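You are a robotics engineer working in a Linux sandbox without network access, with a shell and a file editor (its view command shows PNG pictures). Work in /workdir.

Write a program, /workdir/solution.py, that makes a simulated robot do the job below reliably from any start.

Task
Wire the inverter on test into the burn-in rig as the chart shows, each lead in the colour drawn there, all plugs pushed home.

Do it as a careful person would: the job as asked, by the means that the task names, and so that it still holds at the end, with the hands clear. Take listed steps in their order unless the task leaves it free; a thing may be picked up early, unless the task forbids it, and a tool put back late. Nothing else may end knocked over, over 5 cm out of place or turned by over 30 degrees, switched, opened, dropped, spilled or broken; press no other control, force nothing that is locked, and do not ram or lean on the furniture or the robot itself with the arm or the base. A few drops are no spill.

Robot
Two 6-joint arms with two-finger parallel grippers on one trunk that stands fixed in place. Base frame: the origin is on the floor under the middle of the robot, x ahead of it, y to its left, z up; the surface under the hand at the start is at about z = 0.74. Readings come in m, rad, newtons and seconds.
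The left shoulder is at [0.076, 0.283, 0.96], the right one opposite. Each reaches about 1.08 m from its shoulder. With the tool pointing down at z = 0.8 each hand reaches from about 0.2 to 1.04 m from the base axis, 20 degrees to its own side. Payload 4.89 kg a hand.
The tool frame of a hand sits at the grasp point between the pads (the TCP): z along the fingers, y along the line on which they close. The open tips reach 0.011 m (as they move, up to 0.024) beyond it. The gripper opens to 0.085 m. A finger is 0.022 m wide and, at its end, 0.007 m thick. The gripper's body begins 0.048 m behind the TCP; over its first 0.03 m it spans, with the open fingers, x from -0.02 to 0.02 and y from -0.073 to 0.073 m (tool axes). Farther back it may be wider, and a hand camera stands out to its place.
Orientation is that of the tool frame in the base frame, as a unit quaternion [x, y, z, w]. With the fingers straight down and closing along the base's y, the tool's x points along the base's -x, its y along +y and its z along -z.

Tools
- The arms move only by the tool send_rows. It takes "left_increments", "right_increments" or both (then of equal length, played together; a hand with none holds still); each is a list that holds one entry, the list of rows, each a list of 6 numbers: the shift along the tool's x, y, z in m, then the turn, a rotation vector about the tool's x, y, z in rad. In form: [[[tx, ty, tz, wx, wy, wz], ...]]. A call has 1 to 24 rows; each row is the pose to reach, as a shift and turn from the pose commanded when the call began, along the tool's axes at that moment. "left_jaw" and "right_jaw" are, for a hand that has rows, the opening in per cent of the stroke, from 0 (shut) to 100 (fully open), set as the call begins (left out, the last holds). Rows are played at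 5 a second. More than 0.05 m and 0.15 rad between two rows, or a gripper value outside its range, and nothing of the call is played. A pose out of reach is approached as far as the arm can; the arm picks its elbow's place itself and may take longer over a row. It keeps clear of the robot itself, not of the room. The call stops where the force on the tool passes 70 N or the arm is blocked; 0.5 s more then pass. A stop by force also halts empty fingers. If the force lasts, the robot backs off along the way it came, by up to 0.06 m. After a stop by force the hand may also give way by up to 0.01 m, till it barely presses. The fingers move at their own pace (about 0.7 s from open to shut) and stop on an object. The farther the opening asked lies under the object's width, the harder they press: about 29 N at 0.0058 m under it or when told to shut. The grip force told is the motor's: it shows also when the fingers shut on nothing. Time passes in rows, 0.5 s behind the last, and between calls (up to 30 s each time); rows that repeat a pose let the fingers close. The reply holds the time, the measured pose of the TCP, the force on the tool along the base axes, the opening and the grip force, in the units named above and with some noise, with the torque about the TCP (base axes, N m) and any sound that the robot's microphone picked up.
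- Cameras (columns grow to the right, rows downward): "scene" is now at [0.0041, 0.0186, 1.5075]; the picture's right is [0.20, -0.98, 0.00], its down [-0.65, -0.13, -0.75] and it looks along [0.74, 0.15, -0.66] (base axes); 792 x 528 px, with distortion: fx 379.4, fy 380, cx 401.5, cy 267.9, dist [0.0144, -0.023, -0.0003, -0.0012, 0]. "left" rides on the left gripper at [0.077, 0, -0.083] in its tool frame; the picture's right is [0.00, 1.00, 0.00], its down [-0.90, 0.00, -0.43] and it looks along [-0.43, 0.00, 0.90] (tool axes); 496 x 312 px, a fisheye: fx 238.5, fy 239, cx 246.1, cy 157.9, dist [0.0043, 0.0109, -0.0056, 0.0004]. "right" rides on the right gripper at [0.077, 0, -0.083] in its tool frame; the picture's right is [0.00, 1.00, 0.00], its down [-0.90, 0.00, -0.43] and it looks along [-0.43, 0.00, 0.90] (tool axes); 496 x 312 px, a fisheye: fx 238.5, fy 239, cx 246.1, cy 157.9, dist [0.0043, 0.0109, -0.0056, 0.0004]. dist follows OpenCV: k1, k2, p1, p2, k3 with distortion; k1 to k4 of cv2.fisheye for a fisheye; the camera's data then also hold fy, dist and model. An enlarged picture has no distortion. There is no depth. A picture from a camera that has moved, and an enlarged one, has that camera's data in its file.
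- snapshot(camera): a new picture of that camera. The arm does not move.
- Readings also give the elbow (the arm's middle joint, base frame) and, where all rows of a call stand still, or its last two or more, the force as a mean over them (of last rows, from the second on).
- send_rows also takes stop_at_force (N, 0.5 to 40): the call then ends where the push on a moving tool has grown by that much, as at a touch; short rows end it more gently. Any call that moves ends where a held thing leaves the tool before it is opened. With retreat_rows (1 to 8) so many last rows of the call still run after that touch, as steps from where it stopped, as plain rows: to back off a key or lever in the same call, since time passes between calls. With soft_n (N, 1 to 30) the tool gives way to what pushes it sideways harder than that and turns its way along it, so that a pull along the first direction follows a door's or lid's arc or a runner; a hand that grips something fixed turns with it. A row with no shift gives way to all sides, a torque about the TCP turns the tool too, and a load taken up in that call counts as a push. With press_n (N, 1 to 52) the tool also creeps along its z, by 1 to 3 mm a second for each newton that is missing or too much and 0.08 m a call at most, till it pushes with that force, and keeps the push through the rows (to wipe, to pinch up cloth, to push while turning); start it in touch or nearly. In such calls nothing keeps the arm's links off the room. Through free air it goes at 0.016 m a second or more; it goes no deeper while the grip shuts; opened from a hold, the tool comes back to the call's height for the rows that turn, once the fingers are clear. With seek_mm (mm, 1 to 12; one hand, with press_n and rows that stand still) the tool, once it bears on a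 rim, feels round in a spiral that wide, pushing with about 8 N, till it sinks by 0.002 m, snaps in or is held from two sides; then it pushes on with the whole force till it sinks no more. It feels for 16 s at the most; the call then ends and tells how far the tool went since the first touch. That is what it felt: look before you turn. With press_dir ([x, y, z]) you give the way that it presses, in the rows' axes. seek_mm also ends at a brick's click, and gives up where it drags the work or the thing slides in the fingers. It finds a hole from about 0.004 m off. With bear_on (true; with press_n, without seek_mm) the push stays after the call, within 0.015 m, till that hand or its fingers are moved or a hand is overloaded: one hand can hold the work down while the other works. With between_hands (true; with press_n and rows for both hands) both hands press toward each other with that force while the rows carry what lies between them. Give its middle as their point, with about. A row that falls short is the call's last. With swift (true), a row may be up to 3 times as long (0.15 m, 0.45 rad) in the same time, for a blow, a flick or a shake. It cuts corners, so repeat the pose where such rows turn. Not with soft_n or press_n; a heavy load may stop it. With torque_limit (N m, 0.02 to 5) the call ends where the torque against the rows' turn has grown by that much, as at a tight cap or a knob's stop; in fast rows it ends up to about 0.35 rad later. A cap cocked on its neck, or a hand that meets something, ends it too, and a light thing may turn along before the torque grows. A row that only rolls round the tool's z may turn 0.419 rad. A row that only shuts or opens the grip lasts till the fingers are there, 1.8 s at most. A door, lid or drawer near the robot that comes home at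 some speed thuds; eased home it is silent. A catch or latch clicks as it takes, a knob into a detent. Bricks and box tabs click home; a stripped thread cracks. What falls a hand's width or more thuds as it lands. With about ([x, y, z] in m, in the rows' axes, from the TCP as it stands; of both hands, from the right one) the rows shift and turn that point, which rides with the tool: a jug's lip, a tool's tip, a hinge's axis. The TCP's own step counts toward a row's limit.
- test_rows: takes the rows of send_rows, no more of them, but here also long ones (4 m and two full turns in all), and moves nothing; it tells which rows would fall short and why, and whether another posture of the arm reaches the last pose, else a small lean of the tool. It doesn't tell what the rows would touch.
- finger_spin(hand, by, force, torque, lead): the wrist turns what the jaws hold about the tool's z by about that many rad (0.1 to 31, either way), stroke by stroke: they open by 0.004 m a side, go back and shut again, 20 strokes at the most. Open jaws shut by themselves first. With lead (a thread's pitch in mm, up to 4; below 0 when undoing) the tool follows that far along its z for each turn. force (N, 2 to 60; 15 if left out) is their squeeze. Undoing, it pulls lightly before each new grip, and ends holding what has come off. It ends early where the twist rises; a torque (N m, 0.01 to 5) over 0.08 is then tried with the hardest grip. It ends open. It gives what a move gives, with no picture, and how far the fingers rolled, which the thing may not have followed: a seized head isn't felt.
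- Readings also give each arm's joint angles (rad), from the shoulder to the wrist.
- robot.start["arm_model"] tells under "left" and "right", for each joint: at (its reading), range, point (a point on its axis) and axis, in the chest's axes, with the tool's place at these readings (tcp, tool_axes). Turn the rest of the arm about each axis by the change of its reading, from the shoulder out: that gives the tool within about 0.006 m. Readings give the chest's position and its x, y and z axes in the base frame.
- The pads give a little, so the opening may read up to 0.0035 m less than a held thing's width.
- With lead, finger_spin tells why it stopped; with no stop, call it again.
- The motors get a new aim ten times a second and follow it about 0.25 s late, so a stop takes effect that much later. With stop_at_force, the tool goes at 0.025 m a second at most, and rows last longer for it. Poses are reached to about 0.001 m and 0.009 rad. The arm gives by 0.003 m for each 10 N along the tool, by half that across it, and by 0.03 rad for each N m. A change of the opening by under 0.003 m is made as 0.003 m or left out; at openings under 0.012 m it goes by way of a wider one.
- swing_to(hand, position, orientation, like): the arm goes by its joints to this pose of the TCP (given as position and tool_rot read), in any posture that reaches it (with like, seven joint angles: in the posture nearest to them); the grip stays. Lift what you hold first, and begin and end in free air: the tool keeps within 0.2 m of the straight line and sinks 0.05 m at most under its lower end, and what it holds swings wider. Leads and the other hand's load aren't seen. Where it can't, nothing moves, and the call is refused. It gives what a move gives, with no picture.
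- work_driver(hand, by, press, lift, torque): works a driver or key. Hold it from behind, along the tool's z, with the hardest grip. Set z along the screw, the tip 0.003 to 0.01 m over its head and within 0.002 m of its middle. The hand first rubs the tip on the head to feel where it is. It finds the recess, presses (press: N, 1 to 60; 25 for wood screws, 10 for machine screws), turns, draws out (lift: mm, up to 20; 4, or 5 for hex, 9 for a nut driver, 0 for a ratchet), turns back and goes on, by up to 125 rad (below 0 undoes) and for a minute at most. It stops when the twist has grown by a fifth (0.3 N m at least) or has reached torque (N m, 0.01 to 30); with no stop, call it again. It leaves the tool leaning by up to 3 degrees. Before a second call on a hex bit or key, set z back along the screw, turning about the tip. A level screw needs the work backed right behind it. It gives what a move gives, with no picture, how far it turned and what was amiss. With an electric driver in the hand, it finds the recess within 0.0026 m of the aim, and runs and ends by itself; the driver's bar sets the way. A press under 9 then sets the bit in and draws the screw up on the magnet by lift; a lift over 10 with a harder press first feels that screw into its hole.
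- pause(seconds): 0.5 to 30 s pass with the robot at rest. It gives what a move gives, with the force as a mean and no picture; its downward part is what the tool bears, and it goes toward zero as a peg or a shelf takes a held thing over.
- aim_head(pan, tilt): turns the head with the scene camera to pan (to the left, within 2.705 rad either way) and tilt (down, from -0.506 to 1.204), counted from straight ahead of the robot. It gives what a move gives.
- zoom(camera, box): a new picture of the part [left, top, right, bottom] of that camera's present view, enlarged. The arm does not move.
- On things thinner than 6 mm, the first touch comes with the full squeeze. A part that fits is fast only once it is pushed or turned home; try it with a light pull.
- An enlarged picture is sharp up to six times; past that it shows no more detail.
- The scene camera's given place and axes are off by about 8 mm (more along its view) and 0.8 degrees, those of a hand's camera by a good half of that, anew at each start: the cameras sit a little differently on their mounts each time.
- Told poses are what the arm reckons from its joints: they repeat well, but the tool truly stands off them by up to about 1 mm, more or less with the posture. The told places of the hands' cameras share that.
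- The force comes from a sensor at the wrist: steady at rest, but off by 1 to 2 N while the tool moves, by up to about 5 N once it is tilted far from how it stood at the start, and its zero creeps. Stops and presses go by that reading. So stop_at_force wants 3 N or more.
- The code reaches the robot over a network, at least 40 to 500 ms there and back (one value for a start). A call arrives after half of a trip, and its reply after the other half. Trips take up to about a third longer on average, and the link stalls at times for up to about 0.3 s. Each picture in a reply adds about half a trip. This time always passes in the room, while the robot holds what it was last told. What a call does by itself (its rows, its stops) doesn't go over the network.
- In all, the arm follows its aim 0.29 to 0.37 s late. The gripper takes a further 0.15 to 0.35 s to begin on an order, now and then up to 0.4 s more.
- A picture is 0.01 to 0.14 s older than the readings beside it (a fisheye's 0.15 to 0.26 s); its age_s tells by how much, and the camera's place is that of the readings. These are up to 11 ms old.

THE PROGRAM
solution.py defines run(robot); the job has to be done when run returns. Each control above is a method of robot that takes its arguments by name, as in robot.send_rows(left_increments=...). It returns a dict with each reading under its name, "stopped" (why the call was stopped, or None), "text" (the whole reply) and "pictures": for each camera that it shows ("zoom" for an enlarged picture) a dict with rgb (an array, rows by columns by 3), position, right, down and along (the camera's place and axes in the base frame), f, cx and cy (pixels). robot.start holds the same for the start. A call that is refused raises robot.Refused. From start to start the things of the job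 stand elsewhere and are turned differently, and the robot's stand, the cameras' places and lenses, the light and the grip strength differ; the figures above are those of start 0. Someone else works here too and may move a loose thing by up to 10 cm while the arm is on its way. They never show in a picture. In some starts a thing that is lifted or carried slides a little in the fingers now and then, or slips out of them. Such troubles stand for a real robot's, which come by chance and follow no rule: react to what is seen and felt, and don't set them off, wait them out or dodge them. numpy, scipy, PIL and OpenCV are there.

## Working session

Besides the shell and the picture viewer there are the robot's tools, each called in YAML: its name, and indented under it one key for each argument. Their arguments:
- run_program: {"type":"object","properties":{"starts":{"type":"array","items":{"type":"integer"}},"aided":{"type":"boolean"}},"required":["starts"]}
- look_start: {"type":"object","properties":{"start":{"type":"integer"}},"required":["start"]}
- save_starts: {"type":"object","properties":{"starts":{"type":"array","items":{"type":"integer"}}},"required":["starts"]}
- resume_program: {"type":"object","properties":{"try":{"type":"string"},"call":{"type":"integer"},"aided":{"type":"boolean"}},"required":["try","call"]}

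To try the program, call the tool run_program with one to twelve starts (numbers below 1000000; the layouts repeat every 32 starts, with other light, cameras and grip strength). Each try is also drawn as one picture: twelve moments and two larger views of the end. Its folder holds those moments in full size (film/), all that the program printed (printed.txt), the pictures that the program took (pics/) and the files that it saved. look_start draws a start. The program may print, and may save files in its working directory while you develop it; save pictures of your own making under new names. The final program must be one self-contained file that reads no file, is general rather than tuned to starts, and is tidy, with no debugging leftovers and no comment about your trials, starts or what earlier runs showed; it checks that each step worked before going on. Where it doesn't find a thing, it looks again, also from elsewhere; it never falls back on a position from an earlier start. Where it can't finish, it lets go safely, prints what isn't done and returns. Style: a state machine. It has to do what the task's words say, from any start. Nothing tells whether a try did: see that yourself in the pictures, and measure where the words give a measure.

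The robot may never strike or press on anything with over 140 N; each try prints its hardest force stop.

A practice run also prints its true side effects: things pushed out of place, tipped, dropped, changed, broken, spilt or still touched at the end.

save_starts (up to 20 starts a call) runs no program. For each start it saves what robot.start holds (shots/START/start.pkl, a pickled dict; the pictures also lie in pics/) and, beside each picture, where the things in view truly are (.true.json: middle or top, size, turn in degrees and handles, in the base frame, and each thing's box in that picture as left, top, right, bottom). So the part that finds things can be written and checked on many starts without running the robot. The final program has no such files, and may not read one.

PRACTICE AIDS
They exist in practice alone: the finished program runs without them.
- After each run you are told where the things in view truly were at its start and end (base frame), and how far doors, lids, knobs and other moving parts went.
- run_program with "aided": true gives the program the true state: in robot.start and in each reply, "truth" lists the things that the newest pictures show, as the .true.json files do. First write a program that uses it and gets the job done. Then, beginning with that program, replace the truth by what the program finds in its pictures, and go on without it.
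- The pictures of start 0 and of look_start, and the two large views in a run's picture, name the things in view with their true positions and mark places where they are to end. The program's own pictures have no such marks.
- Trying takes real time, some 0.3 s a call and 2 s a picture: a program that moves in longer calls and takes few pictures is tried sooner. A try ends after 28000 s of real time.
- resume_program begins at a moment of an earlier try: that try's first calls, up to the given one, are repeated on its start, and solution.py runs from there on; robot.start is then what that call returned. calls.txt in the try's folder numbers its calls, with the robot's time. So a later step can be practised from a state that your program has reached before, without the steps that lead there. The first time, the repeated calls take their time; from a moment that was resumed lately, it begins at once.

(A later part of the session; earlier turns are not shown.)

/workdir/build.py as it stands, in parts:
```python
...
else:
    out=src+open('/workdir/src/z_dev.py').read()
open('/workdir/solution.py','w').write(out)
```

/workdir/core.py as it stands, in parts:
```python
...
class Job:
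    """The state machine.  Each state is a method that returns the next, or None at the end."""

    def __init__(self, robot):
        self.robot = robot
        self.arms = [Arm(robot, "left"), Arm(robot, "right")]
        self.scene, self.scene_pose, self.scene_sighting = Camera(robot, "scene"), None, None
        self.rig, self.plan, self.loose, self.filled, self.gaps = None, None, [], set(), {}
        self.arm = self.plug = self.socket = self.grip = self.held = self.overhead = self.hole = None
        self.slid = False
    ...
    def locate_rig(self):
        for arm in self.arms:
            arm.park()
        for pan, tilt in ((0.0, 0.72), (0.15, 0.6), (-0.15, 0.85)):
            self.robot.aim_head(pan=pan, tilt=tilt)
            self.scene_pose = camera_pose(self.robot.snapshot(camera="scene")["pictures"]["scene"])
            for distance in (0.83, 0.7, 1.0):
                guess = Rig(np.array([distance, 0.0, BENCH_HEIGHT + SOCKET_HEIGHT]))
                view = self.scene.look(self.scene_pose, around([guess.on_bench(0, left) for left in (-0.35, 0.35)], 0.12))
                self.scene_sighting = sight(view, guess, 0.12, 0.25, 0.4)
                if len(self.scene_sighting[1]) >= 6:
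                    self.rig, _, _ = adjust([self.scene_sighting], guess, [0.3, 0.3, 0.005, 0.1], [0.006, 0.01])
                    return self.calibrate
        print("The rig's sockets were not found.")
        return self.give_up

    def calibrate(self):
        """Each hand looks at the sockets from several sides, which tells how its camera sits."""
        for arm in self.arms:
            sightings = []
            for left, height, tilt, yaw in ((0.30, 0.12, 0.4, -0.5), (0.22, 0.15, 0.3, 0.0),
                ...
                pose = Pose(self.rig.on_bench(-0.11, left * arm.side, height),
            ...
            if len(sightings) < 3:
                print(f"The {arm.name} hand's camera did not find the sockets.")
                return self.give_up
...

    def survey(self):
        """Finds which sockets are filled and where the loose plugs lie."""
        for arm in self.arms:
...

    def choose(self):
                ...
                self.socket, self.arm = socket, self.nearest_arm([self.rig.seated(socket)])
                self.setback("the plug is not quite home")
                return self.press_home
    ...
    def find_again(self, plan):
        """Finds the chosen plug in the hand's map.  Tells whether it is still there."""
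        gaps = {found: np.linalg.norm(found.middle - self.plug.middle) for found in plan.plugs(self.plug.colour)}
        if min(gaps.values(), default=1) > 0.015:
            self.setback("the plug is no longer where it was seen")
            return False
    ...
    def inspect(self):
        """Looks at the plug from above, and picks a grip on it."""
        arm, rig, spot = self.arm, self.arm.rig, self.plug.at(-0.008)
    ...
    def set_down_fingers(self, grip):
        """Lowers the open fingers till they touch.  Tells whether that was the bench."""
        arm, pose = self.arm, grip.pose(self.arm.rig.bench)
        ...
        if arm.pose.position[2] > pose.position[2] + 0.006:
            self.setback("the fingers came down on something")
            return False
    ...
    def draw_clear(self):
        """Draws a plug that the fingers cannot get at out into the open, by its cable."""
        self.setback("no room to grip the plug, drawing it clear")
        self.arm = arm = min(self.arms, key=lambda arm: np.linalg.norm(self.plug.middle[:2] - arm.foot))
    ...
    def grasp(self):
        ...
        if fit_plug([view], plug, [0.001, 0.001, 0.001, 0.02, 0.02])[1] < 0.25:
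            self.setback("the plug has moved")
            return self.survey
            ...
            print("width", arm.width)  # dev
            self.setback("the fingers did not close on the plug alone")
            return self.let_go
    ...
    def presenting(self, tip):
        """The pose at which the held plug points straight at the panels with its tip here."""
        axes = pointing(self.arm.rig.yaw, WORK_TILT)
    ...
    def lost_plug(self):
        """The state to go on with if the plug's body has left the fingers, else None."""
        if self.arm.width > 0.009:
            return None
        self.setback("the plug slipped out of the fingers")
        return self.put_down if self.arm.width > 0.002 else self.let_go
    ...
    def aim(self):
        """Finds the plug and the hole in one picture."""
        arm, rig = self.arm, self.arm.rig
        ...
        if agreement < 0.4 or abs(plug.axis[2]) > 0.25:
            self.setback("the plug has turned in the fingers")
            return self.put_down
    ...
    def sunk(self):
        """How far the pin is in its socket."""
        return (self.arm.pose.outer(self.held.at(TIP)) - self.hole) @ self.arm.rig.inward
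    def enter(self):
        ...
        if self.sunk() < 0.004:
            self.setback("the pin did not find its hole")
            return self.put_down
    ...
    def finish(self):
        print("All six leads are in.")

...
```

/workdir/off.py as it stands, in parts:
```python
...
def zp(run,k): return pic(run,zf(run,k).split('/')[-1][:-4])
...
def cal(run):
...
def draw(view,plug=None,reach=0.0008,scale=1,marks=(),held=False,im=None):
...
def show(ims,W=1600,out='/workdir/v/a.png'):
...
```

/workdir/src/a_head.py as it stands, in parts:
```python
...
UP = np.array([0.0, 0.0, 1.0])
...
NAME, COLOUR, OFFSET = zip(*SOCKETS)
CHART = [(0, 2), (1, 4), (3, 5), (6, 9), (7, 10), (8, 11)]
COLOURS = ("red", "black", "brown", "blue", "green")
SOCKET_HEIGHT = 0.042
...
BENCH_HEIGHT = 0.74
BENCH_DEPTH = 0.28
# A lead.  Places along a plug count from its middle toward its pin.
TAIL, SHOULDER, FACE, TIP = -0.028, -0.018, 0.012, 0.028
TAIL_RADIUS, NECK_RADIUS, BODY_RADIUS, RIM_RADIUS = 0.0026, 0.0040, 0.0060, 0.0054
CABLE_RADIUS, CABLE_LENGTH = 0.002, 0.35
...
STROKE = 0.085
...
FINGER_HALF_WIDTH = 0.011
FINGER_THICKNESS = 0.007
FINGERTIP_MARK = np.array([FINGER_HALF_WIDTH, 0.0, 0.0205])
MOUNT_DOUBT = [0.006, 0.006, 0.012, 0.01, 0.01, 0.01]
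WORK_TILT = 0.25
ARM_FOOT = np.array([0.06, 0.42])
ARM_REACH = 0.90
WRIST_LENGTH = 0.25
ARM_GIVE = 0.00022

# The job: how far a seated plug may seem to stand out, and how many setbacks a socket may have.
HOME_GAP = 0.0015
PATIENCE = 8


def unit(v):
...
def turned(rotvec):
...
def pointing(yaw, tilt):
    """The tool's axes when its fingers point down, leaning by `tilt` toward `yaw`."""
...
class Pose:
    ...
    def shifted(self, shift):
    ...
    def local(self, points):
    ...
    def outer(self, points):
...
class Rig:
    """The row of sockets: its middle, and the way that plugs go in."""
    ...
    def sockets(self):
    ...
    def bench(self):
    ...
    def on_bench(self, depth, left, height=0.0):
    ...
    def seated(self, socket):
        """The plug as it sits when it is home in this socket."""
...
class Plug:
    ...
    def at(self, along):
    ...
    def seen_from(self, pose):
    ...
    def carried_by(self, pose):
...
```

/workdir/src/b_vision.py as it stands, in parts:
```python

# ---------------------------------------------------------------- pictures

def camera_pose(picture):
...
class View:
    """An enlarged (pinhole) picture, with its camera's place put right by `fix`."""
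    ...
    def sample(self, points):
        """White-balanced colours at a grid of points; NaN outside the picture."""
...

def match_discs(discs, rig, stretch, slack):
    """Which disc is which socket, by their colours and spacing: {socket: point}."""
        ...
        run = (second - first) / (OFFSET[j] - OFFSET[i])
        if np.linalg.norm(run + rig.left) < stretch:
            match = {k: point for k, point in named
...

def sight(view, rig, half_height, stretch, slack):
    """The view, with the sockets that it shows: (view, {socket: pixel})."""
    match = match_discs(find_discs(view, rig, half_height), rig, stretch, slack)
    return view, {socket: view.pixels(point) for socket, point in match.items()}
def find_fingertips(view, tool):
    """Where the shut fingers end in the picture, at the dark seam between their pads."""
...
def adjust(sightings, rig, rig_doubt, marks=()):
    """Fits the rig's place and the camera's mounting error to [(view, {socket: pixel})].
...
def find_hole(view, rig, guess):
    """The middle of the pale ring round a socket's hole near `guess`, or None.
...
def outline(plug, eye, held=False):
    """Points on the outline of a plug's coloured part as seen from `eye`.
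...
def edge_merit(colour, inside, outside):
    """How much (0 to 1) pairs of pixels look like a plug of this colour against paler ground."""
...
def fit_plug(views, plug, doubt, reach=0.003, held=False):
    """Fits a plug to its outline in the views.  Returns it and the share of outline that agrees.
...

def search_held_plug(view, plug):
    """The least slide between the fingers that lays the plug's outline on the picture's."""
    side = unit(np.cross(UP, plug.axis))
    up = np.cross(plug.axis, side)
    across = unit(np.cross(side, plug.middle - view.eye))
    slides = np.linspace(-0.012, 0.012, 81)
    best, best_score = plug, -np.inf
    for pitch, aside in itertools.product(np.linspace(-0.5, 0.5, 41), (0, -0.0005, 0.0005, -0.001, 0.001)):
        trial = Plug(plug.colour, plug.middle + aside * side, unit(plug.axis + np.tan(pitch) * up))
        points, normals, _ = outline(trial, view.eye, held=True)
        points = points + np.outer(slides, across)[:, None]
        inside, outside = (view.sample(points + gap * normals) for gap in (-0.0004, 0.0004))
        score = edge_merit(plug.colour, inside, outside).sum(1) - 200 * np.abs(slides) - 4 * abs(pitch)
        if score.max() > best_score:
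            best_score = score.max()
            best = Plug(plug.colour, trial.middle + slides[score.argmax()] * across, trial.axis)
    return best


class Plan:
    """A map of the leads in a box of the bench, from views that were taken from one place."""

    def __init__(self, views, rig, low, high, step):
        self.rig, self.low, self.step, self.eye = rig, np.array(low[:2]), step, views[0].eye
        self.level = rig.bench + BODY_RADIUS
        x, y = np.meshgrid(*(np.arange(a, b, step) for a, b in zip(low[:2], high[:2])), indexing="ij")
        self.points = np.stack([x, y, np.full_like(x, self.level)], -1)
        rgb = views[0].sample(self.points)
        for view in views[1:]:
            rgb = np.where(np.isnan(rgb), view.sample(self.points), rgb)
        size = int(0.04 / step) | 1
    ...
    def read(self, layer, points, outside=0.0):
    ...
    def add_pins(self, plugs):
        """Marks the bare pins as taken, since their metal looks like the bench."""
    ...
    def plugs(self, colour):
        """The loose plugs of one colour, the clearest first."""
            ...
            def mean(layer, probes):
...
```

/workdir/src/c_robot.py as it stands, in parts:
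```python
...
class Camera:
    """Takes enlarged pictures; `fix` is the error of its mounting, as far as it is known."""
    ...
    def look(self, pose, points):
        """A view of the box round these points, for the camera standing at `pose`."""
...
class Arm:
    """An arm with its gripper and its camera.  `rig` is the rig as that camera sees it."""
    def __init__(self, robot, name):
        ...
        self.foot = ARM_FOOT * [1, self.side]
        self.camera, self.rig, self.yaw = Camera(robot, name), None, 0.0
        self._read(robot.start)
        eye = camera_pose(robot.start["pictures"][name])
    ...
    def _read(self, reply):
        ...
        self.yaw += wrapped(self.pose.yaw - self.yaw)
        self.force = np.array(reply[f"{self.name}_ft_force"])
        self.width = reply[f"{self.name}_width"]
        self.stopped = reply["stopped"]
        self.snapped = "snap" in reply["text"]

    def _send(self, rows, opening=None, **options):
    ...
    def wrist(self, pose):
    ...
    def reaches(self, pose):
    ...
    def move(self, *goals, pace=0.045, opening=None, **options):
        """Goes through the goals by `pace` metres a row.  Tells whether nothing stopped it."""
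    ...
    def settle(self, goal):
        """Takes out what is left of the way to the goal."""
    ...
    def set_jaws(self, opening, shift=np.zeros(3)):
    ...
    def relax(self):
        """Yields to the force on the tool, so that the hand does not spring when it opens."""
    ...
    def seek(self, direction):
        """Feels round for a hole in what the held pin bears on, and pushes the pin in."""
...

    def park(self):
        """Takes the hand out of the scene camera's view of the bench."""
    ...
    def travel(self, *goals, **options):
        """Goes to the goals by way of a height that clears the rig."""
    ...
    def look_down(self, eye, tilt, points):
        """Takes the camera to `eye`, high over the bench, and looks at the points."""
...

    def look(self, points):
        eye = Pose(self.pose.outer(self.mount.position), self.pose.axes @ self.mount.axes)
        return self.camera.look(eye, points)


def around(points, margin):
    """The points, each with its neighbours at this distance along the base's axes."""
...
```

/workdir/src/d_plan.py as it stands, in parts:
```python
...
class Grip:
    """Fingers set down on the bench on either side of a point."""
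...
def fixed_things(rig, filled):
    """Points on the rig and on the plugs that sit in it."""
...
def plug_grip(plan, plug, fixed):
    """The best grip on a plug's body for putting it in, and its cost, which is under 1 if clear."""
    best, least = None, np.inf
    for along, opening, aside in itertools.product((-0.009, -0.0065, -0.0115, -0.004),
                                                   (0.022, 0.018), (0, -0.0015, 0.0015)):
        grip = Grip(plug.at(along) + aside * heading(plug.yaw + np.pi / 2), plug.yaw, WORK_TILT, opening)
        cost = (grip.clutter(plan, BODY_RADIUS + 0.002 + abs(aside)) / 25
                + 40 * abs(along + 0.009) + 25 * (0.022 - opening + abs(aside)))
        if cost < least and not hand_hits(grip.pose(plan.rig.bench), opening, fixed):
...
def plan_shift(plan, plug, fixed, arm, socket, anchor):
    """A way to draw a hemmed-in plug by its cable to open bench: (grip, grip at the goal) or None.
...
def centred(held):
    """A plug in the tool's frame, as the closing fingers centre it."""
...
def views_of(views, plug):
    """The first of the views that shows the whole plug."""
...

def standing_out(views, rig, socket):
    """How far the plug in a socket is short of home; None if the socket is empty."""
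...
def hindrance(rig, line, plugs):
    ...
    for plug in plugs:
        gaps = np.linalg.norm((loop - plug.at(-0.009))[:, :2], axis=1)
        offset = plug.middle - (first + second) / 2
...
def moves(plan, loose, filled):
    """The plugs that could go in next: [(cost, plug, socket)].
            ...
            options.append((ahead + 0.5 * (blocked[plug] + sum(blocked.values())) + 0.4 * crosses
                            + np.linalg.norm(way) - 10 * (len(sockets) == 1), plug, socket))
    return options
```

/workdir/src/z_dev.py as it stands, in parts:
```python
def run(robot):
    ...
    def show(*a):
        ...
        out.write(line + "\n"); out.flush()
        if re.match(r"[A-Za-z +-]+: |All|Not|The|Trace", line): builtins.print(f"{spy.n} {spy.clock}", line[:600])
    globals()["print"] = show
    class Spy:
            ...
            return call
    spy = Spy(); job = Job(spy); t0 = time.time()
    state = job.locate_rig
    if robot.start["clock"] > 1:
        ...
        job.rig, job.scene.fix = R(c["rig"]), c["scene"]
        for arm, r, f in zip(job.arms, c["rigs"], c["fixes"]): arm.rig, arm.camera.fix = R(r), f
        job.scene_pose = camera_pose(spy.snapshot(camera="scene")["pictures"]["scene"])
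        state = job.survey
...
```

View /workdir/v/a.png

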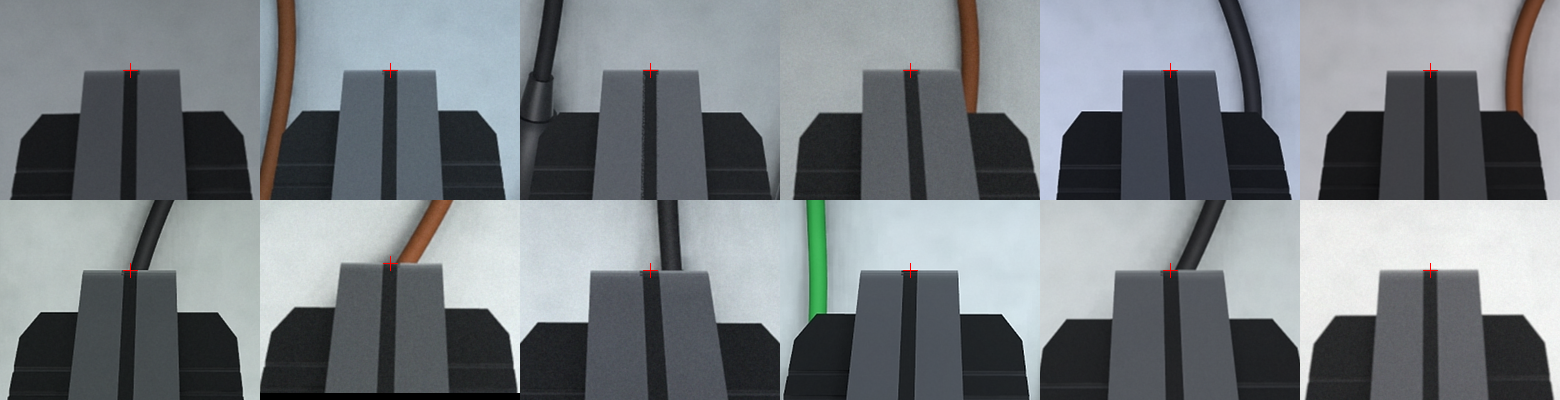

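```bash
cd /workdir; python - <<'E'
p='src/a_head.py'; s=open(p).read()
s=s.replace("0.0, 0.0205])","0.0, 0.0202])")
s=s.replace('''WORK_TILT = 0.25
''','''WORK_TILT, PRESS_TILT = 0.25, 0.04
''')
s=s.replace('''ARM_GIVE = 0.00022
''','''ARM_GIVE = 0.00022
ARM_SAG = 0.15
''')
s=s.replace('''# The job: how far a seated plug may seem to stand out, and how many setbacks a socket may have.
HOME_GAP = 0.0015
PATIENCE = 8
''','''# The job: how far a seated plug may seem to stand out, and how many tries a socket may take.
HOME_GAP = 0.0025
PATIENCE = 12
''')
s=s.replace('''TAIL, SHOULDER, FACE, TIP = -0.028, -0.018, 0.012, 0.028
''','''TAIL, SHOULDER, WAIST, FACE, TIP = -0.028, -0.018, -0.009, 0.012, 0.028
''')
open(p,'w').write(s)

p='src/b_vision.py'; s=open(p).read()
a=s.index('def search_held_plug('); b=s.index('class Plan:')
s=s[:a]+'''def search_held_plug(view, plug):
    """The least slide between the fingers that lays the plug's outline on the picture's."""
    side = unit(np.cross(UP, plug.axis))
    up = np.cross(plug.axis, side)
    across = unit(np.cross(side, plug.middle - view.eye))
    slides = np.linspace(-0.012, 0.012, 81)
    best, best_score = plug, -np.inf
    for pitch, aside in itertools.product(np.linspace(-0.6, 0.6, 49), (0, -0.0004, 0.0004)):
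        axis = unit(plug.axis + np.tan(pitch) * up)
        trial = Plug(plug.colour, plug.at(WAIST) - WAIST * axis + aside * side, axis)
        points, normals, _ = outline(trial, view.eye, held=True)
        points = points + np.outer(slides, across)[:, None]
        inside, outside = (view.sample(points + gap * normals) for gap in (-0.0004, 0.0004))
        score = edge_merit(plug.colour, inside, outside).sum(1) - 200 * np.abs(slides) - 4 * abs(pitch)
        if score.max() > best_score:
            best_score = score.max()
            best = Plug(plug.colour, trial.middle + slides[score.argmax()] * across, axis)
    return best


def find_held_plug(view, expected):
    """The held plug, also if it has slid in the fingers, and the share of outline that agrees."""
    plug, agreement = fit_plug([view], expected, [0.0007, 0.0005, 0.0005, 0.015, 0.025], 0.0015, held=True)
    slid, better = fit_plug([view], search_held_plug(view, expected),
                            [0.0007, 0.0005, 0.0005, 0.015, 0.05], 0.001, held=True)
    print("held", (1e3 * (plug.at(TIP) - expected.at(TIP))).round(1), plug.axis[1:].round(3), round(agreement, 2), "| slid", (1e3 * (slid.at(TIP) - expected.at(TIP))).round(1), slid.axis[1:].round(3), round(better, 2))  # dev
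    return (slid, better) if better > agreement + 0.08 else (plug, agreement)


'''+s[b:]
open(p,'w').write(s)

p='src/c_robot.py'; s=open(p).read()
s=s.replace('''        self.camera, self.rig, self.yaw = Camera(robot, name), None, 0.0
''','''        self.camera, self.rig, self.yaw, self.snapped = Camera(robot, name), None, 0.0, False
        self.idle_force = np.zeros(3)
''')
s=s.replace('''        self.force = np.array(reply[f"{self.name}_ft_force"])
''','''        self.force = np.array(reply[f"{self.name}_ft_force"]) - self.idle_force
''')
s=s.replace('''        self.snapped = "snap" in reply["text"]
''','''        self.snapped |= "snap" in reply["text"]

    def tare(self):
        """Counts forces and sounds from now on."""
        self.idle_force = self.idle_force + self.force
        self.force, self.snapped = np.zeros(3), False
''')
s=s.replace('''    def park(self):''','''    def drive(self, line, held_at, way, length, limit):
        """Pushes the held plug along `way` till it snaps, by `length` and with `limit` N at most.

        Under load the arm sags and swerves, which would cock the pin.  So each step leads
        the tool's point `held_at` back to its height at the pose `line`, and yields sideways.
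        """
        start, side = line.outer(held_at), np.cross(UP, way)
        height = start[2]
        for _ in range(16):
            now, last = self.pose.outer(held_at), self.snapped
            if (now - start) @ way > length or -self.force @ way > (20 if last else limit):
                break
            height += ARM_GIVE * (self.force[2] - np.clip(self.force[2], -2.5, 2.5))
            step = 0.002 if last else 0.003
            shift = (step * way + (height - now[2] + ARM_SAG * step) * UP
                     + 0.7 * ARM_GIVE * (self.force @ side) * side)
            turn = Rotation.from_matrix(self.pose.axes.T @ line.axes).as_rotvec()
            self._send([[*shift @ self.pose.axes, *turn]] * 3, about=held_at.tolist())
            print("   drive", (1e3 * (self.pose.outer(held_at) - start)).round(1), self.force.round(1), self.width, self.snapped)  # dev
            if last or self.stopped:
                break
        self.relax()

    def park(self):''')
s=s.replace('''    def look(self, points):
        eye = Pose(''','''    def look(self, points):
        """Lets the arm come to rest, since pictures lag behind the readings, and takes a view."""
        self._read(self.robot.pause(seconds=0.5))
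        eye = Pose(''')
open(p,'w').write(s)

p='src/d_plan.py'; s=open(p).read()
s=s.replace('''itertools.product((-0.009, -0.0065, -0.0115, -0.004),
                                                   (0.022, 0.018), (0, -0.0015, 0.0015)):''','''itertools.product(WAIST + np.array([0, 0.0025, -0.0025, 0.005]),
                                                   (0.022, 0.018), (0, -0.0015, 0.0015)):''')
s=s.replace("40 * abs(along + 0.009)","40 * abs(along - WAIST)").replace("plug.at(-0.009))","plug.at(WAIST))")
s=s.replace("- 10 * (len(sockets) == 1)","- 4 * (len(sockets) == 1)")
s=s.replace('''def standing_out(''','''def loose_plugs(plan, views, colour):
    """The plugs of this colour on the map, the clearest first."""
    fits = [fit_plug(views_of(views, plug), plug, [0.003, 0.003, 0.0003, 0.1, 0.01])
            for plug in plan.plugs(colour)]
    if len(fits) and min(a for _, a in fits) < 0.7: print("   loose", colour, [(p.middle[:2].round(3), round(np.degrees(p.yaw)), round(a, 2)) for p, a in fits])  # dev
    return [plug for plug, agreement in sorted(fits, key=lambda fit: -fit[1]) if agreement > 0.3]


def standing_out(''')
open(p,'w').write(s)
E
cat > src/e_job.py <<'E'


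# ---------------------------------------------------------------- the job

class Job:
    """The state machine.  Each state is a method that returns the next, or None at the end."""

    def __init__(self, robot):
        self.robot = robot
        self.arms = [Arm(robot, "left"), Arm(robot, "right")]
        self.scene, self.scene_pose, self.scene_sighting = Camera(robot, "scene"), None, None
        self.rig, self.plan, self.loose, self.gaps = None, None, [], {}
        self.pushed, self.tries, self.searches = set(), np.zeros(12, int), 0
        self.arm = self.plug = self.socket = self.grip = self.overhead = None
        self.held = self.hole = self.clearance = self.misses = None

    @property
    def filled(self):
        return set(self.gaps)

    def run(self):
        state, refusals = self.locate_rig, 0
        while state and refusals < 5:
            try:
                state = state()
            except self.robot.Refused as refusal:
                print(f"The robot refused a call: {refusal}")
                refusals += 1
                state = self.let_go if self.arm and refusals < 4 else self.give_up

    def report(self, what):
        print(f"{NAME[self.socket]}: {what}")

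    # ---- finding the rig

    def locate_rig(self):
        for arm in self.arms:
            arm.park()
        for pan, tilt in ((0.0, 0.72), (0.15, 0.6), (-0.15, 0.85)):
            self.robot.aim_head(pan=pan, tilt=tilt)
            self.scene_pose = camera_pose(self.robot.snapshot(camera="scene")["pictures"]["scene"])
            for distance in (0.83, 0.7, 1.0):
                guess = Rig(np.array([distance, 0.0, BENCH_HEIGHT + SOCKET_HEIGHT]))
                view = self.scene.look(self.scene_pose, around(guess.sockets, 0.15))
                self.scene_sighting = sight(view, guess, 0.12, 0.4)
                if len(self.scene_sighting[1]) >= 6:
                    self.rig, _, _ = adjust([self.scene_sighting], guess, [0.3, 0.3, 0.005, 0.1])
                    return self.calibrate
        print("The rig's sockets were not found.")
        return self.give_up

    def calibrate(self):
        """Finds how each camera sits on its mount, and with that the rig's exact place."""
        for arm in self.arms:
            if not any(self.calibrate_hand(arm, back) for back in (0.11, 0.14, 0.17)):
                print(f"The {arm.name} hand's camera did not find the sockets.")
                return self.give_up
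            arm.park()
        self.rig = Rig(np.mean([arm.rig.middle for arm in self.arms], 0),
                       np.mean([arm.rig.yaw for arm in self.arms]))
        _, self.scene.fix, _ = adjust([self.scene_sighting], self.rig, [1e-5] * 4)
        return self.survey

    def calibrate_hand(self, arm, back):
        """Looks at the sockets from several sides, and at the fingertips.  Tells whether all agrees."""
        rig, sightings, doubt = self.rig, [], [0.03, 0.03, 0.005, 0.05]
        for left, height, tilt, yaw in ((0.05, 0.12, 0.4, 0.5), (0.12, 0.10, 0.7, 0.0),
                                        (0.22, 0.15, 0.3, 0.0), (0.30, 0.12, 0.4, -0.5)):
            pose = Pose(rig.on_bench(-back, left * arm.side, height), pointing(rig.yaw + yaw * arm.side, tilt))
            (arm.move if sightings else arm.travel)(pose, opening=STROKE)
            near = rig.on_bench(0, (left + 0.15 * yaw) * arm.side, SOCKET_HEIGHT)
            view = arm.look(around([near + 0.11 * way * rig.left for way in (-1, 1)], 0.04))
            sightings.append(sight(view, rig, 0.04, 0.06))
        print([len(s[1]) for s in sightings], len(self.scene_sighting[1]))  # dev
        sightings = [sighting for sighting in sightings if sighting[1]]
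        if len(sightings) < 3:
            return False
        _, arm.camera.fix, _ = adjust(sightings, rig, doubt)
        arm.move(Pose(rig.on_bench(-0.2, 0.4 * arm.side, 0.15), pointing(rig.yaw, -0.1)), opening=0.0)
        arm.set_jaws(0.0)
        mark = arm.pose.outer(FINGERTIP_MARK)
        view = arm.look(around(mark, 0.025))
        arm.rig, arm.camera.fix, misfit = adjust(sightings, rig, doubt,
                                                 [(view, mark, find_fingertips(view, arm.pose))])
        print(arm.rig, arm.camera.fix, misfit)  # dev
        return misfit < 0.8

    # ---- finding the plugs

    def missing(self, colour):
        """How many plugs of this colour are neither in a socket nor found on the bench."""
        return (sum(COLOUR[i] == colour for i in range(12) if i not in self.gaps)
                - sum(plug.colour == colour for plug in self.loose))

    def gather(self, plan, views):
        """Adds the missing plugs that the map shows.  Tells whether all are found now."""
        for colour in filter(self.missing, COLOURS):
            new = [plug for plug in loose_plugs(plan, views, colour)
                   if all(np.linalg.norm(plug.middle - known.middle) > 0.01 for known in self.loose)]
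            self.loose += new[:self.missing(colour)]
        self.plan.add_pins(self.loose)
        return not any(map(self.missing, COLOURS))

    def survey(self):
        """Finds which sockets are filled and where the loose plugs lie."""
        for arm in self.arms:
            arm.park()
        rig = self.rig
        views = [self.scene.look(self.scene_pose, [rig.on_bench(depth, left + side) for side in (-0.21, 0.21)
                                                   for depth in (-0.33, 0.1)])
                 for left in (0.0, 0.38, -0.38)]
        self.plan = Plan(views, rig, rig.on_bench(-0.36, -0.6), rig.on_bench(0.05, 0.6), 0.001)
        self.gaps = {i: gap for i in range(12) if (gap := standing_out(views, rig, i)) is not None}
        print("filled", {i: round(1e3 * g, 1) for i, g in self.gaps.items()})  # dev
        self.pushed &= self.filled
        self.loose = []
        return self.choose if self.gather(self.plan, views) or self.searches >= PATIENCE else self.search

    def search(self):
        """Looks for the missing plugs from above, with the hands' cameras."""
        self.searches += 1
        print("Missing: ", [c for c in COLOURS if self.missing(c)])  # dev
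        near = np.mean([OFFSET[-1] / 2 - OFFSET[i] for i in range(12) if self.missing(COLOUR[i])])
        for left in sorted((0.36, 0.12, -0.12, -0.36), key=lambda left: abs(left - near)):
            arm = self.arms[left < 0]
            self.arms[left > 0].park()
            if self.gather(self.map_from_above(arm, left), [self.overhead]):
                break
        for arm in self.arms:
            arm.park()
        return self.choose

    def map_from_above(self, arm, left):
        """A hand's map of the whole depth of the bench at this place along the rig."""
        spot = arm.rig.on_bench(-BENCH_DEPTH / 2, left)
        self.overhead = arm.look_down(spot - 0.02 * arm.rig.inward + 0.35 * UP, -0.1, around(spot, 0.17))
        return Plan([self.overhead], arm.rig, spot - 0.17, spot + 0.17, 0.001)

    def choose(self):
        for socket in self.unseated():
            if self.tries[socket] < PATIENCE:
                self.socket, self.arm = socket, self.nearest_arm([self.rig.seated(socket)])
                self.tries[socket] += 1
                return self.reach_back
        options = [option for option in moves(self.plan, self.loose, self.filled)
                   if self.tries[option[2]] < PATIENCE]
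        if not options:
            return self.give_up if self.unseated() or len(self.filled) < 12 else self.finish
        _, self.plug, self.socket = min(options, key=lambda option: option[0] + 0.5 * self.tries[option[2]])
        self.arm = self.nearest_arm([self.plug, self.rig.seated(self.socket)])
        self.tries[self.socket] += 1
        print("==", self.socket, self.arm.name, self.plug.middle, round(np.degrees(self.plug.yaw)), [(round(o[0], 1), o[2]) for o in options])  # dev
        return self.inspect

    def unseated(self):
        """The sockets whose plugs stand out, or were neither heard nor felt to go home."""
        return [socket for socket, gap in self.gaps.items() if gap > HOME_GAP or socket not in self.pushed]

    def nearest_arm(self, plugs):
        poses = [Grip(plug.middle, plug.yaw, WORK_TILT, 0).pose(self.rig.bench) for plug in plugs]
        return min(self.arms, key=lambda arm: max(np.linalg.norm(arm.wrist(pose)) for pose in poses))

    # ---- picking a plug up

    def find_again(self, plan):
        """Finds the chosen plug in the hand's map.  Tells whether it is still there."""
        gaps = {found: np.linalg.norm(found.middle - self.plug.middle) for found in plan.plugs(self.plug.colour)}
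        if min(gaps.values(), default=1) > 0.015:
            self.report("the plug is no longer where it was seen")
            return False
        self.loose.remove(self.plug)
        self.plug, _ = fit_plug([self.overhead], min(gaps, key=gaps.get), [0.002, 0.002, 0.0002, 0.1, 0.005])
        self.loose.append(self.plug)
        plan.add_pins(self.loose)
        return True

    def inspect(self):
        """Looks at the plug from above, and picks a grip on it."""
        arm, rig, spot = self.arm, self.arm.rig, self.plug.at(WAIST)
        self.overhead = arm.look_down(spot - 0.04 * rig.inward + 0.26 * UP, 0.1, around(spot, 0.06))
        plan = Plan([self.overhead], rig, spot - 0.055, spot + 0.055, 0.0005)
        if not self.find_again(plan):
            return self.survey
        self.grip, cost = plug_grip(plan, self.plug, fixed_things(rig, self.filled))
        print("inspect", self.plug.middle, self.grip, round(cost, 2))  # dev
        if cost > 0.7 + 0.3 * self.tries[self.socket] or not arm.reaches(self.grip.pose(rig.bench)):
            return self.draw_clear
        return self.grasp

    def set_down_fingers(self, grip):
        """Lowers the open fingers till they touch.  Tells whether that was the bench."""
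        arm, pose = self.arm, grip.pose(self.arm.rig.bench)
        arm.move(pose.shifted(0.006 * UP), pose.shifted(-0.004 * UP), pace=[0.005, 0.0013],
                 opening=grip.opening, stop_at_force=4)
        print("touch", arm.pose.position - pose.position, bool(arm.stopped))  # dev
        if arm.pose.position[2] > pose.position[2] + 0.0055:
            self.report("the fingers came down on something")
            return False
        return True

    def draw_clear(self):
        """Draws a plug that the fingers cannot get at out into the open, by its cable."""
        self.report("no room to grip the plug, drawing it clear")
        arm = min(self.arms, key=lambda arm: np.linalg.norm(self.plug.middle[:2] - arm.foot))
        if arm is not self.arm:
            self.arm.park()
        self.arm, rig = arm, arm.rig
        plan = self.map_from_above(arm, (self.plug.middle - rig.middle) @ rig.left)
        if not self.find_again(plan):
            return self.survey
        mate = next(sum(line) - self.socket for line in CHART if self.socket in line)
        anchor = rig.seated(mate).at(TAIL) if mate in self.filled else None
        shift = plan_shift(plan, self.plug, fixed_things(rig, self.filled), arm, rig.sockets[self.socket], anchor)
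        if shift is None:
            return self.survey
        start, goal = (grip.pose(rig.bench) for grip in shift)
        arm.travel(start.shifted(0.06 * UP), start.shifted(0.03 * UP), opening=shift[0].opening)
        if self.set_down_fingers(shift[0]):
            arm.set_jaws(0.0, 0.0005 * UP)
            print("cable", arm.width)  # dev
            if 0.001 < arm.width < 0.007:
                arm.move(start.shifted(0.008 * UP), goal.shifted(0.008 * UP), goal.shifted(0.002 * UP),
                         pace=[0.004, 0.01, 0.003], stop_at_force=8)
                print("drawn", arm.pose.position - goal.position, arm.force, arm.width, bool(arm.stopped))  # dev
        return self.let_go

    def grasp(self):
        arm, rig = self.arm, self.arm.rig
        hover = self.grip.pose(rig.bench).shifted(0.03 * UP)
        arm.travel(hover.shifted(0.03 * UP), hover, opening=self.grip.opening + 0.004)
        view = arm.look(around(self.plug.at(np.array([TAIL, FACE])), 0.012))
        plug, agreement = fit_plug([self.overhead, view], self.plug, [0.002, 0.002, 0.0004, 0.05, 0.007])
        raised, better = fit_plug([self.overhead, view], self.plug, [0.002, 0.002, 0.004, 0.05, 0.2], 0.005)
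        print("hover", plug.middle - self.plug.middle, round(plug.axis[2], 3), round(agreement, 2), "raised", raised.middle - self.plug.middle, round(raised.axis[2], 3), round(better, 2))  # dev
        if better > agreement + 0.15:
            plug = raised
        if fit_plug([view], plug, [0.001, 0.001, 0.001, 0.02, 0.02])[1] < 0.25:
            self.report("the plug has moved")
            return self.survey
        if not self.set_down_fingers(self.grip):
            return self.let_go
        arm.set_jaws(0.0, 0.0003 * UP)
        if not 0.0095 < arm.width < 0.0135:
            print("width", arm.width)  # dev
            self.report("the fingers did not close on the plug alone")
            return self.let_go
        self.held, self.misses = centred(plug.seen_from(arm.pose)), 0
        return self.carry

    # ---- putting it in

    def presenting(self, tip):
        """The pose at which the held plug points straight at the panels with its tip here."""
        axes = pointing(self.arm.rig.yaw, WORK_TILT)
        axes = turned(np.clip(np.cross(axes @ self.held.axis, self.arm.rig.inward), -0.25, 0.15)) @ axes
        return Pose(tip - axes @ self.held.at(TIP), axes)

    def lost_plug(self):
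        """The state to go on with if the plug's body has left the fingers, else None."""
        if self.arm.width > 0.009:
            return None
        self.report("the plug slipped out of the fingers")
        return self.put_back if self.arm.width > 0.002 else self.let_go

    def carry(self):
        arm, rig = self.arm, self.arm.rig
        socket = rig.sockets[self.socket]
        arm.move(arm.pose.shifted(0.015 * UP), arm.pose.shifted(0.07 * UP),
                 self.presenting(socket - 0.045 * rig.inward + 0.03 * UP),
                 self.presenting(socket - 0.02 * rig.inward), pace=[0.008, 0.02, 0.025, 0.015])
        print("carried", arm.force, arm.width) if np.linalg.norm(arm.force) > 2.5 or arm.width < 0.011 else 0  # dev
        return self.lost_plug() or self.aim

    def aim(self):
        """Finds the plug and the hole in one picture."""
        arm, rig = self.arm, self.arm.rig
        socket = rig.sockets[self.socket]
        view = arm.look(around([arm.pose.outer(self.held.at(TAIL - 0.006)), socket], 0.012))
        expected = self.held.carried_by(arm.pose)
        plug, agreement = find_held_plug(view, expected)
        self.held = plug.seen_from(arm.pose)
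        if agreement < 0.5 or abs(self.presenting(socket).axes[2] @ self.held.axis) > 0.06:
            self.report("the plug has turned in the fingers")
            return self.put_back
        hole = find_hole(view, rig, socket)
        print("hole", None if hole is None else (hole - socket).round(4)) if hole is None or np.linalg.norm(hole - socket) > 0.001 else 0  # dev
        self.hole = socket if hole is None else hole
        self.clearance = 0.003 + min(2 * np.linalg.norm(plug.at(TIP) - expected.at(TIP)), 0.007)
        return self.enter

    def sunk(self):
        """How far the pin is in its socket."""
        return (self.arm.pose.outer(self.held.at(TIP)) - self.hole) @ self.arm.rig.inward

    def enter(self):
        """Puts the pin half way in, feeling for the hole if it meets the panel."""
        arm, inward = self.arm, self.arm.rig.inward
        before = self.presenting(self.hole - self.clearance * inward + 0.0003 * UP)
        arm.move(before, pace=0.008)
        arm.settle(before)
        arm.tare()
        if state := self.lost_plug():
            return state
        arm.move(before.shifted((self.clearance + 0.01) * inward), pace=0.0015, stop_at_force=14)
        print("enter", round(self.sunk(), 4), arm.force, bool(arm.stopped))  # dev
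        if arm.stopped:
            arm.seek(inward)
            arm.relax()
            print("SEEK", (arm.pose.outer(self.held.at(TIP)) - self.hole).round(4), arm.force, arm.snapped)  # dev
        if self.sunk() > 0.004 or arm.snapped:
            return self.lost_plug() or self.push
        self.report("the pin did not find its hole")
        self.misses += 1
        arm.move(arm.pose.shifted(-0.012 * inward), self.presenting(self.hole - 0.02 * inward), pace=0.006)
        return self.lost_plug() or (self.aim if self.misses < 2 else self.put_back)

    def push(self):
        """Pushes the plug by its body, till it snaps in or the fingers slide on it."""
        arm = self.arm
        line = Pose(arm.pose.position, self.presenting(self.hole).axes)
        arm.drive(line, self.held.at(WAIST), arm.rig.inward, TIP - FACE + 0.002 - self.sunk(), 28)
        if arm.snapped:
            self.pushed.add(self.socket)
            return self.let_go
        self.gaps[self.socket] = 0.006
        arm.set_jaws(0.022)
        return self.press_home

    def pressing(self):
        """The pose with the fingers behind the shoulder of a plug that stands out, and their middle."""
        rig, gap = self.arm.rig, self.gaps[self.socket]
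        behind = rig.seated(self.socket).at(SHOULDER - gap - FINGER_HALF_WIDTH - 0.001)
        pose = Grip(behind, rig.yaw, PRESS_TILT, 0.022).pose(behind[2] - BODY_RADIUS - 0.004)
        return pose, pose.local(behind)

    def reach_back(self):
        self.report("the plug is not quite home")
        self.arm.travel(self.pressing()[0].shifted(0.04 * UP), opening=0.022)
        return self.press_home

    def press_home(self):
        """Shuts the fingers behind the plug's shoulder, where they cannot slide, and pushes on that."""
        arm, (pose, held_at) = self.arm, self.pressing()
        if arm.move(pose, pace=0.005, stop_at_force=6):
            arm.tare()
            arm.set_jaws(0.0)
            print("relief", arm.width)  # dev
            if arm.width > 0.003:
                line = pose.shifted(0.0005 * min(self.tries[self.socket], 5) * UP)
                arm.drive(line, held_at, arm.rig.inward, self.gaps[self.socket] + 0.007, 45)
                self.pushed.add(self.socket)
        return self.let_go

    def put_back(self):
        """Lays the held plug down where it was picked up."""
        arm = self.arm
        pose = self.grip.pose(arm.rig.bench)
        arm.move(arm.pose.shifted(0.03 * (UP - arm.rig.inward)), pose.shifted(0.07 * UP),
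                 pose.shifted(0.035 * UP), pace=[0.015, 0.025, 0.015])
        arm.move(pose.shifted(0.001 * UP), pace=0.004, stop_at_force=5)
        return self.let_go

    def let_go(self):
        self.arm.set_jaws(0.022)
        self.arm.move(self.arm.pose.shifted(0.045 * UP - 0.005 * self.rig.inward), pace=0.015)
        return self.survey

    # ---- the end

    def finish(self):
        print("All six leads are in.")

    def give_up(self):
        undone = [NAME[i] for i in range(12) if i not in self.filled or i in self.unseated()]
        print("Not plugged home:", ", ".join(undone))
        for arm in self.arms:
            arm.park()


def run(robot):
    Job(robot).run()
E
python - <<'E'
p='/workdir/src/b_vision.py'; s=open(p).read()
s=s.replace("def match_discs(discs, rig, stretch, slack):","def match_discs(discs, rig, slack):").replace("np.linalg.norm(run + rig.left) < stretch","np.linalg.norm(run + rig.left) < 0.25")
s=s.replace("def sight(view, rig, half_height, stretch, slack):","def sight(view, rig, half_height, slack):").replace("half_height), rig, stretch, slack)","half_height), rig, slack)")
open(p,'w').write(s)
p='/workdir/src/z_dev.py'; s=open(p).read()
s=s.replace('''    spy = Spy(); job = Job(spy); t0 = time.time()
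''','''    spy = Spy(); t0 = time.time()
    if robot.start["clock"] > 1:
        folder = open("/workdir/resume.txt").read().strip()
        spy.start = pickle.load(open(f"/workdir/shots/{int(folder.split('start')[-1]) % 32}/start.pkl", "rb"))
    job = Job(spy)
''')
s=s.replace('''        for arm, r, f in zip(job.arms, c["rigs"], c["fixes"]): arm.rig, arm.camera.fix = R(r), f
''','''        for arm, r, f in zip(job.arms, c["rigs"], c["fixes"]): arm.rig, arm.camera.fix = R(r), f; arm._read(robot.pause(seconds=0.5))
        job.pushed = set(range(12))
''')
s=s.replace('r"[A-Za-z +-]+: |All|Not|The|Trace"','r"[A-Za-z +-]+: |All|Not|The|Trace|Miss"')
open(p,'w').write(s)
E
cd /workdir; python build.py; cat > t15.py <<'E'
from off import *
ims=[]
for run,ks,a in (((10,1),(44,103,92,14,20),1),((10,1),(74,56),0)):
  rig,sf,rigs,fixes=cal(run)
  for k in ks:
    v=View(zp(run,k),fixes[a]); 
    # nominal plug 20 mm before the nearest socket
    s={44:7,103:7,92:10,14:9,20:6,74:4,56:3}[k]
    e=Plug(COLOUR[s],rigs[a].sockets[s]-0.048*rigs[a].inward+[0,0.0009 if a else -0.0011,0],rigs[a].inward)
    t=time.time(); p,ag=find_held_plug(v,e); ims.append(draw(v,p,held=True)[:,100:420]); 
print(time.time()-t); show(ims)
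E
python t15.py
```

```text
held [0.2 0.4 0.6] [-0.005  0.013] 0.29 | slid [-1.8  0.5  8.6] [0.001 0.257] 1.0
held [-2.  -0.  -1.2] [0.009 0.002] 0.97 | slid [-1.4  0.  -1.6] [0.009 0.007] 0.97
held [ 0.4 -0.3 -0.6] [-0.001 -0.029] 0.91 | slid [ 0.4 -0.3 -0.9] [-0.   -0.04] 0.91
held [-0.1 -0.7 -0.2] [-0.008 -0.006] 0.85 | slid [-0.1 -0.7 -0.3] [-0.008 -0.007] 0.85
held [-0.6  0.3 -0.6] [ 0.008 -0.009] 0.85 | slid [-0.4  0.3 -0.9] [ 0.007 -0.01 ] 0.85
held [-0.1  0.4 -0. ] [-0.001 -0.001] 0.94 | slid [-0.2  0.4  0.1] [-0.001 -0.001] 0.94
held [0.2 0.6 1.5] [0.011 0.037] 1.0 | slid [0.1 0.6 1.9] [0.011 0.045] 1.0
0.3074336051940918
```

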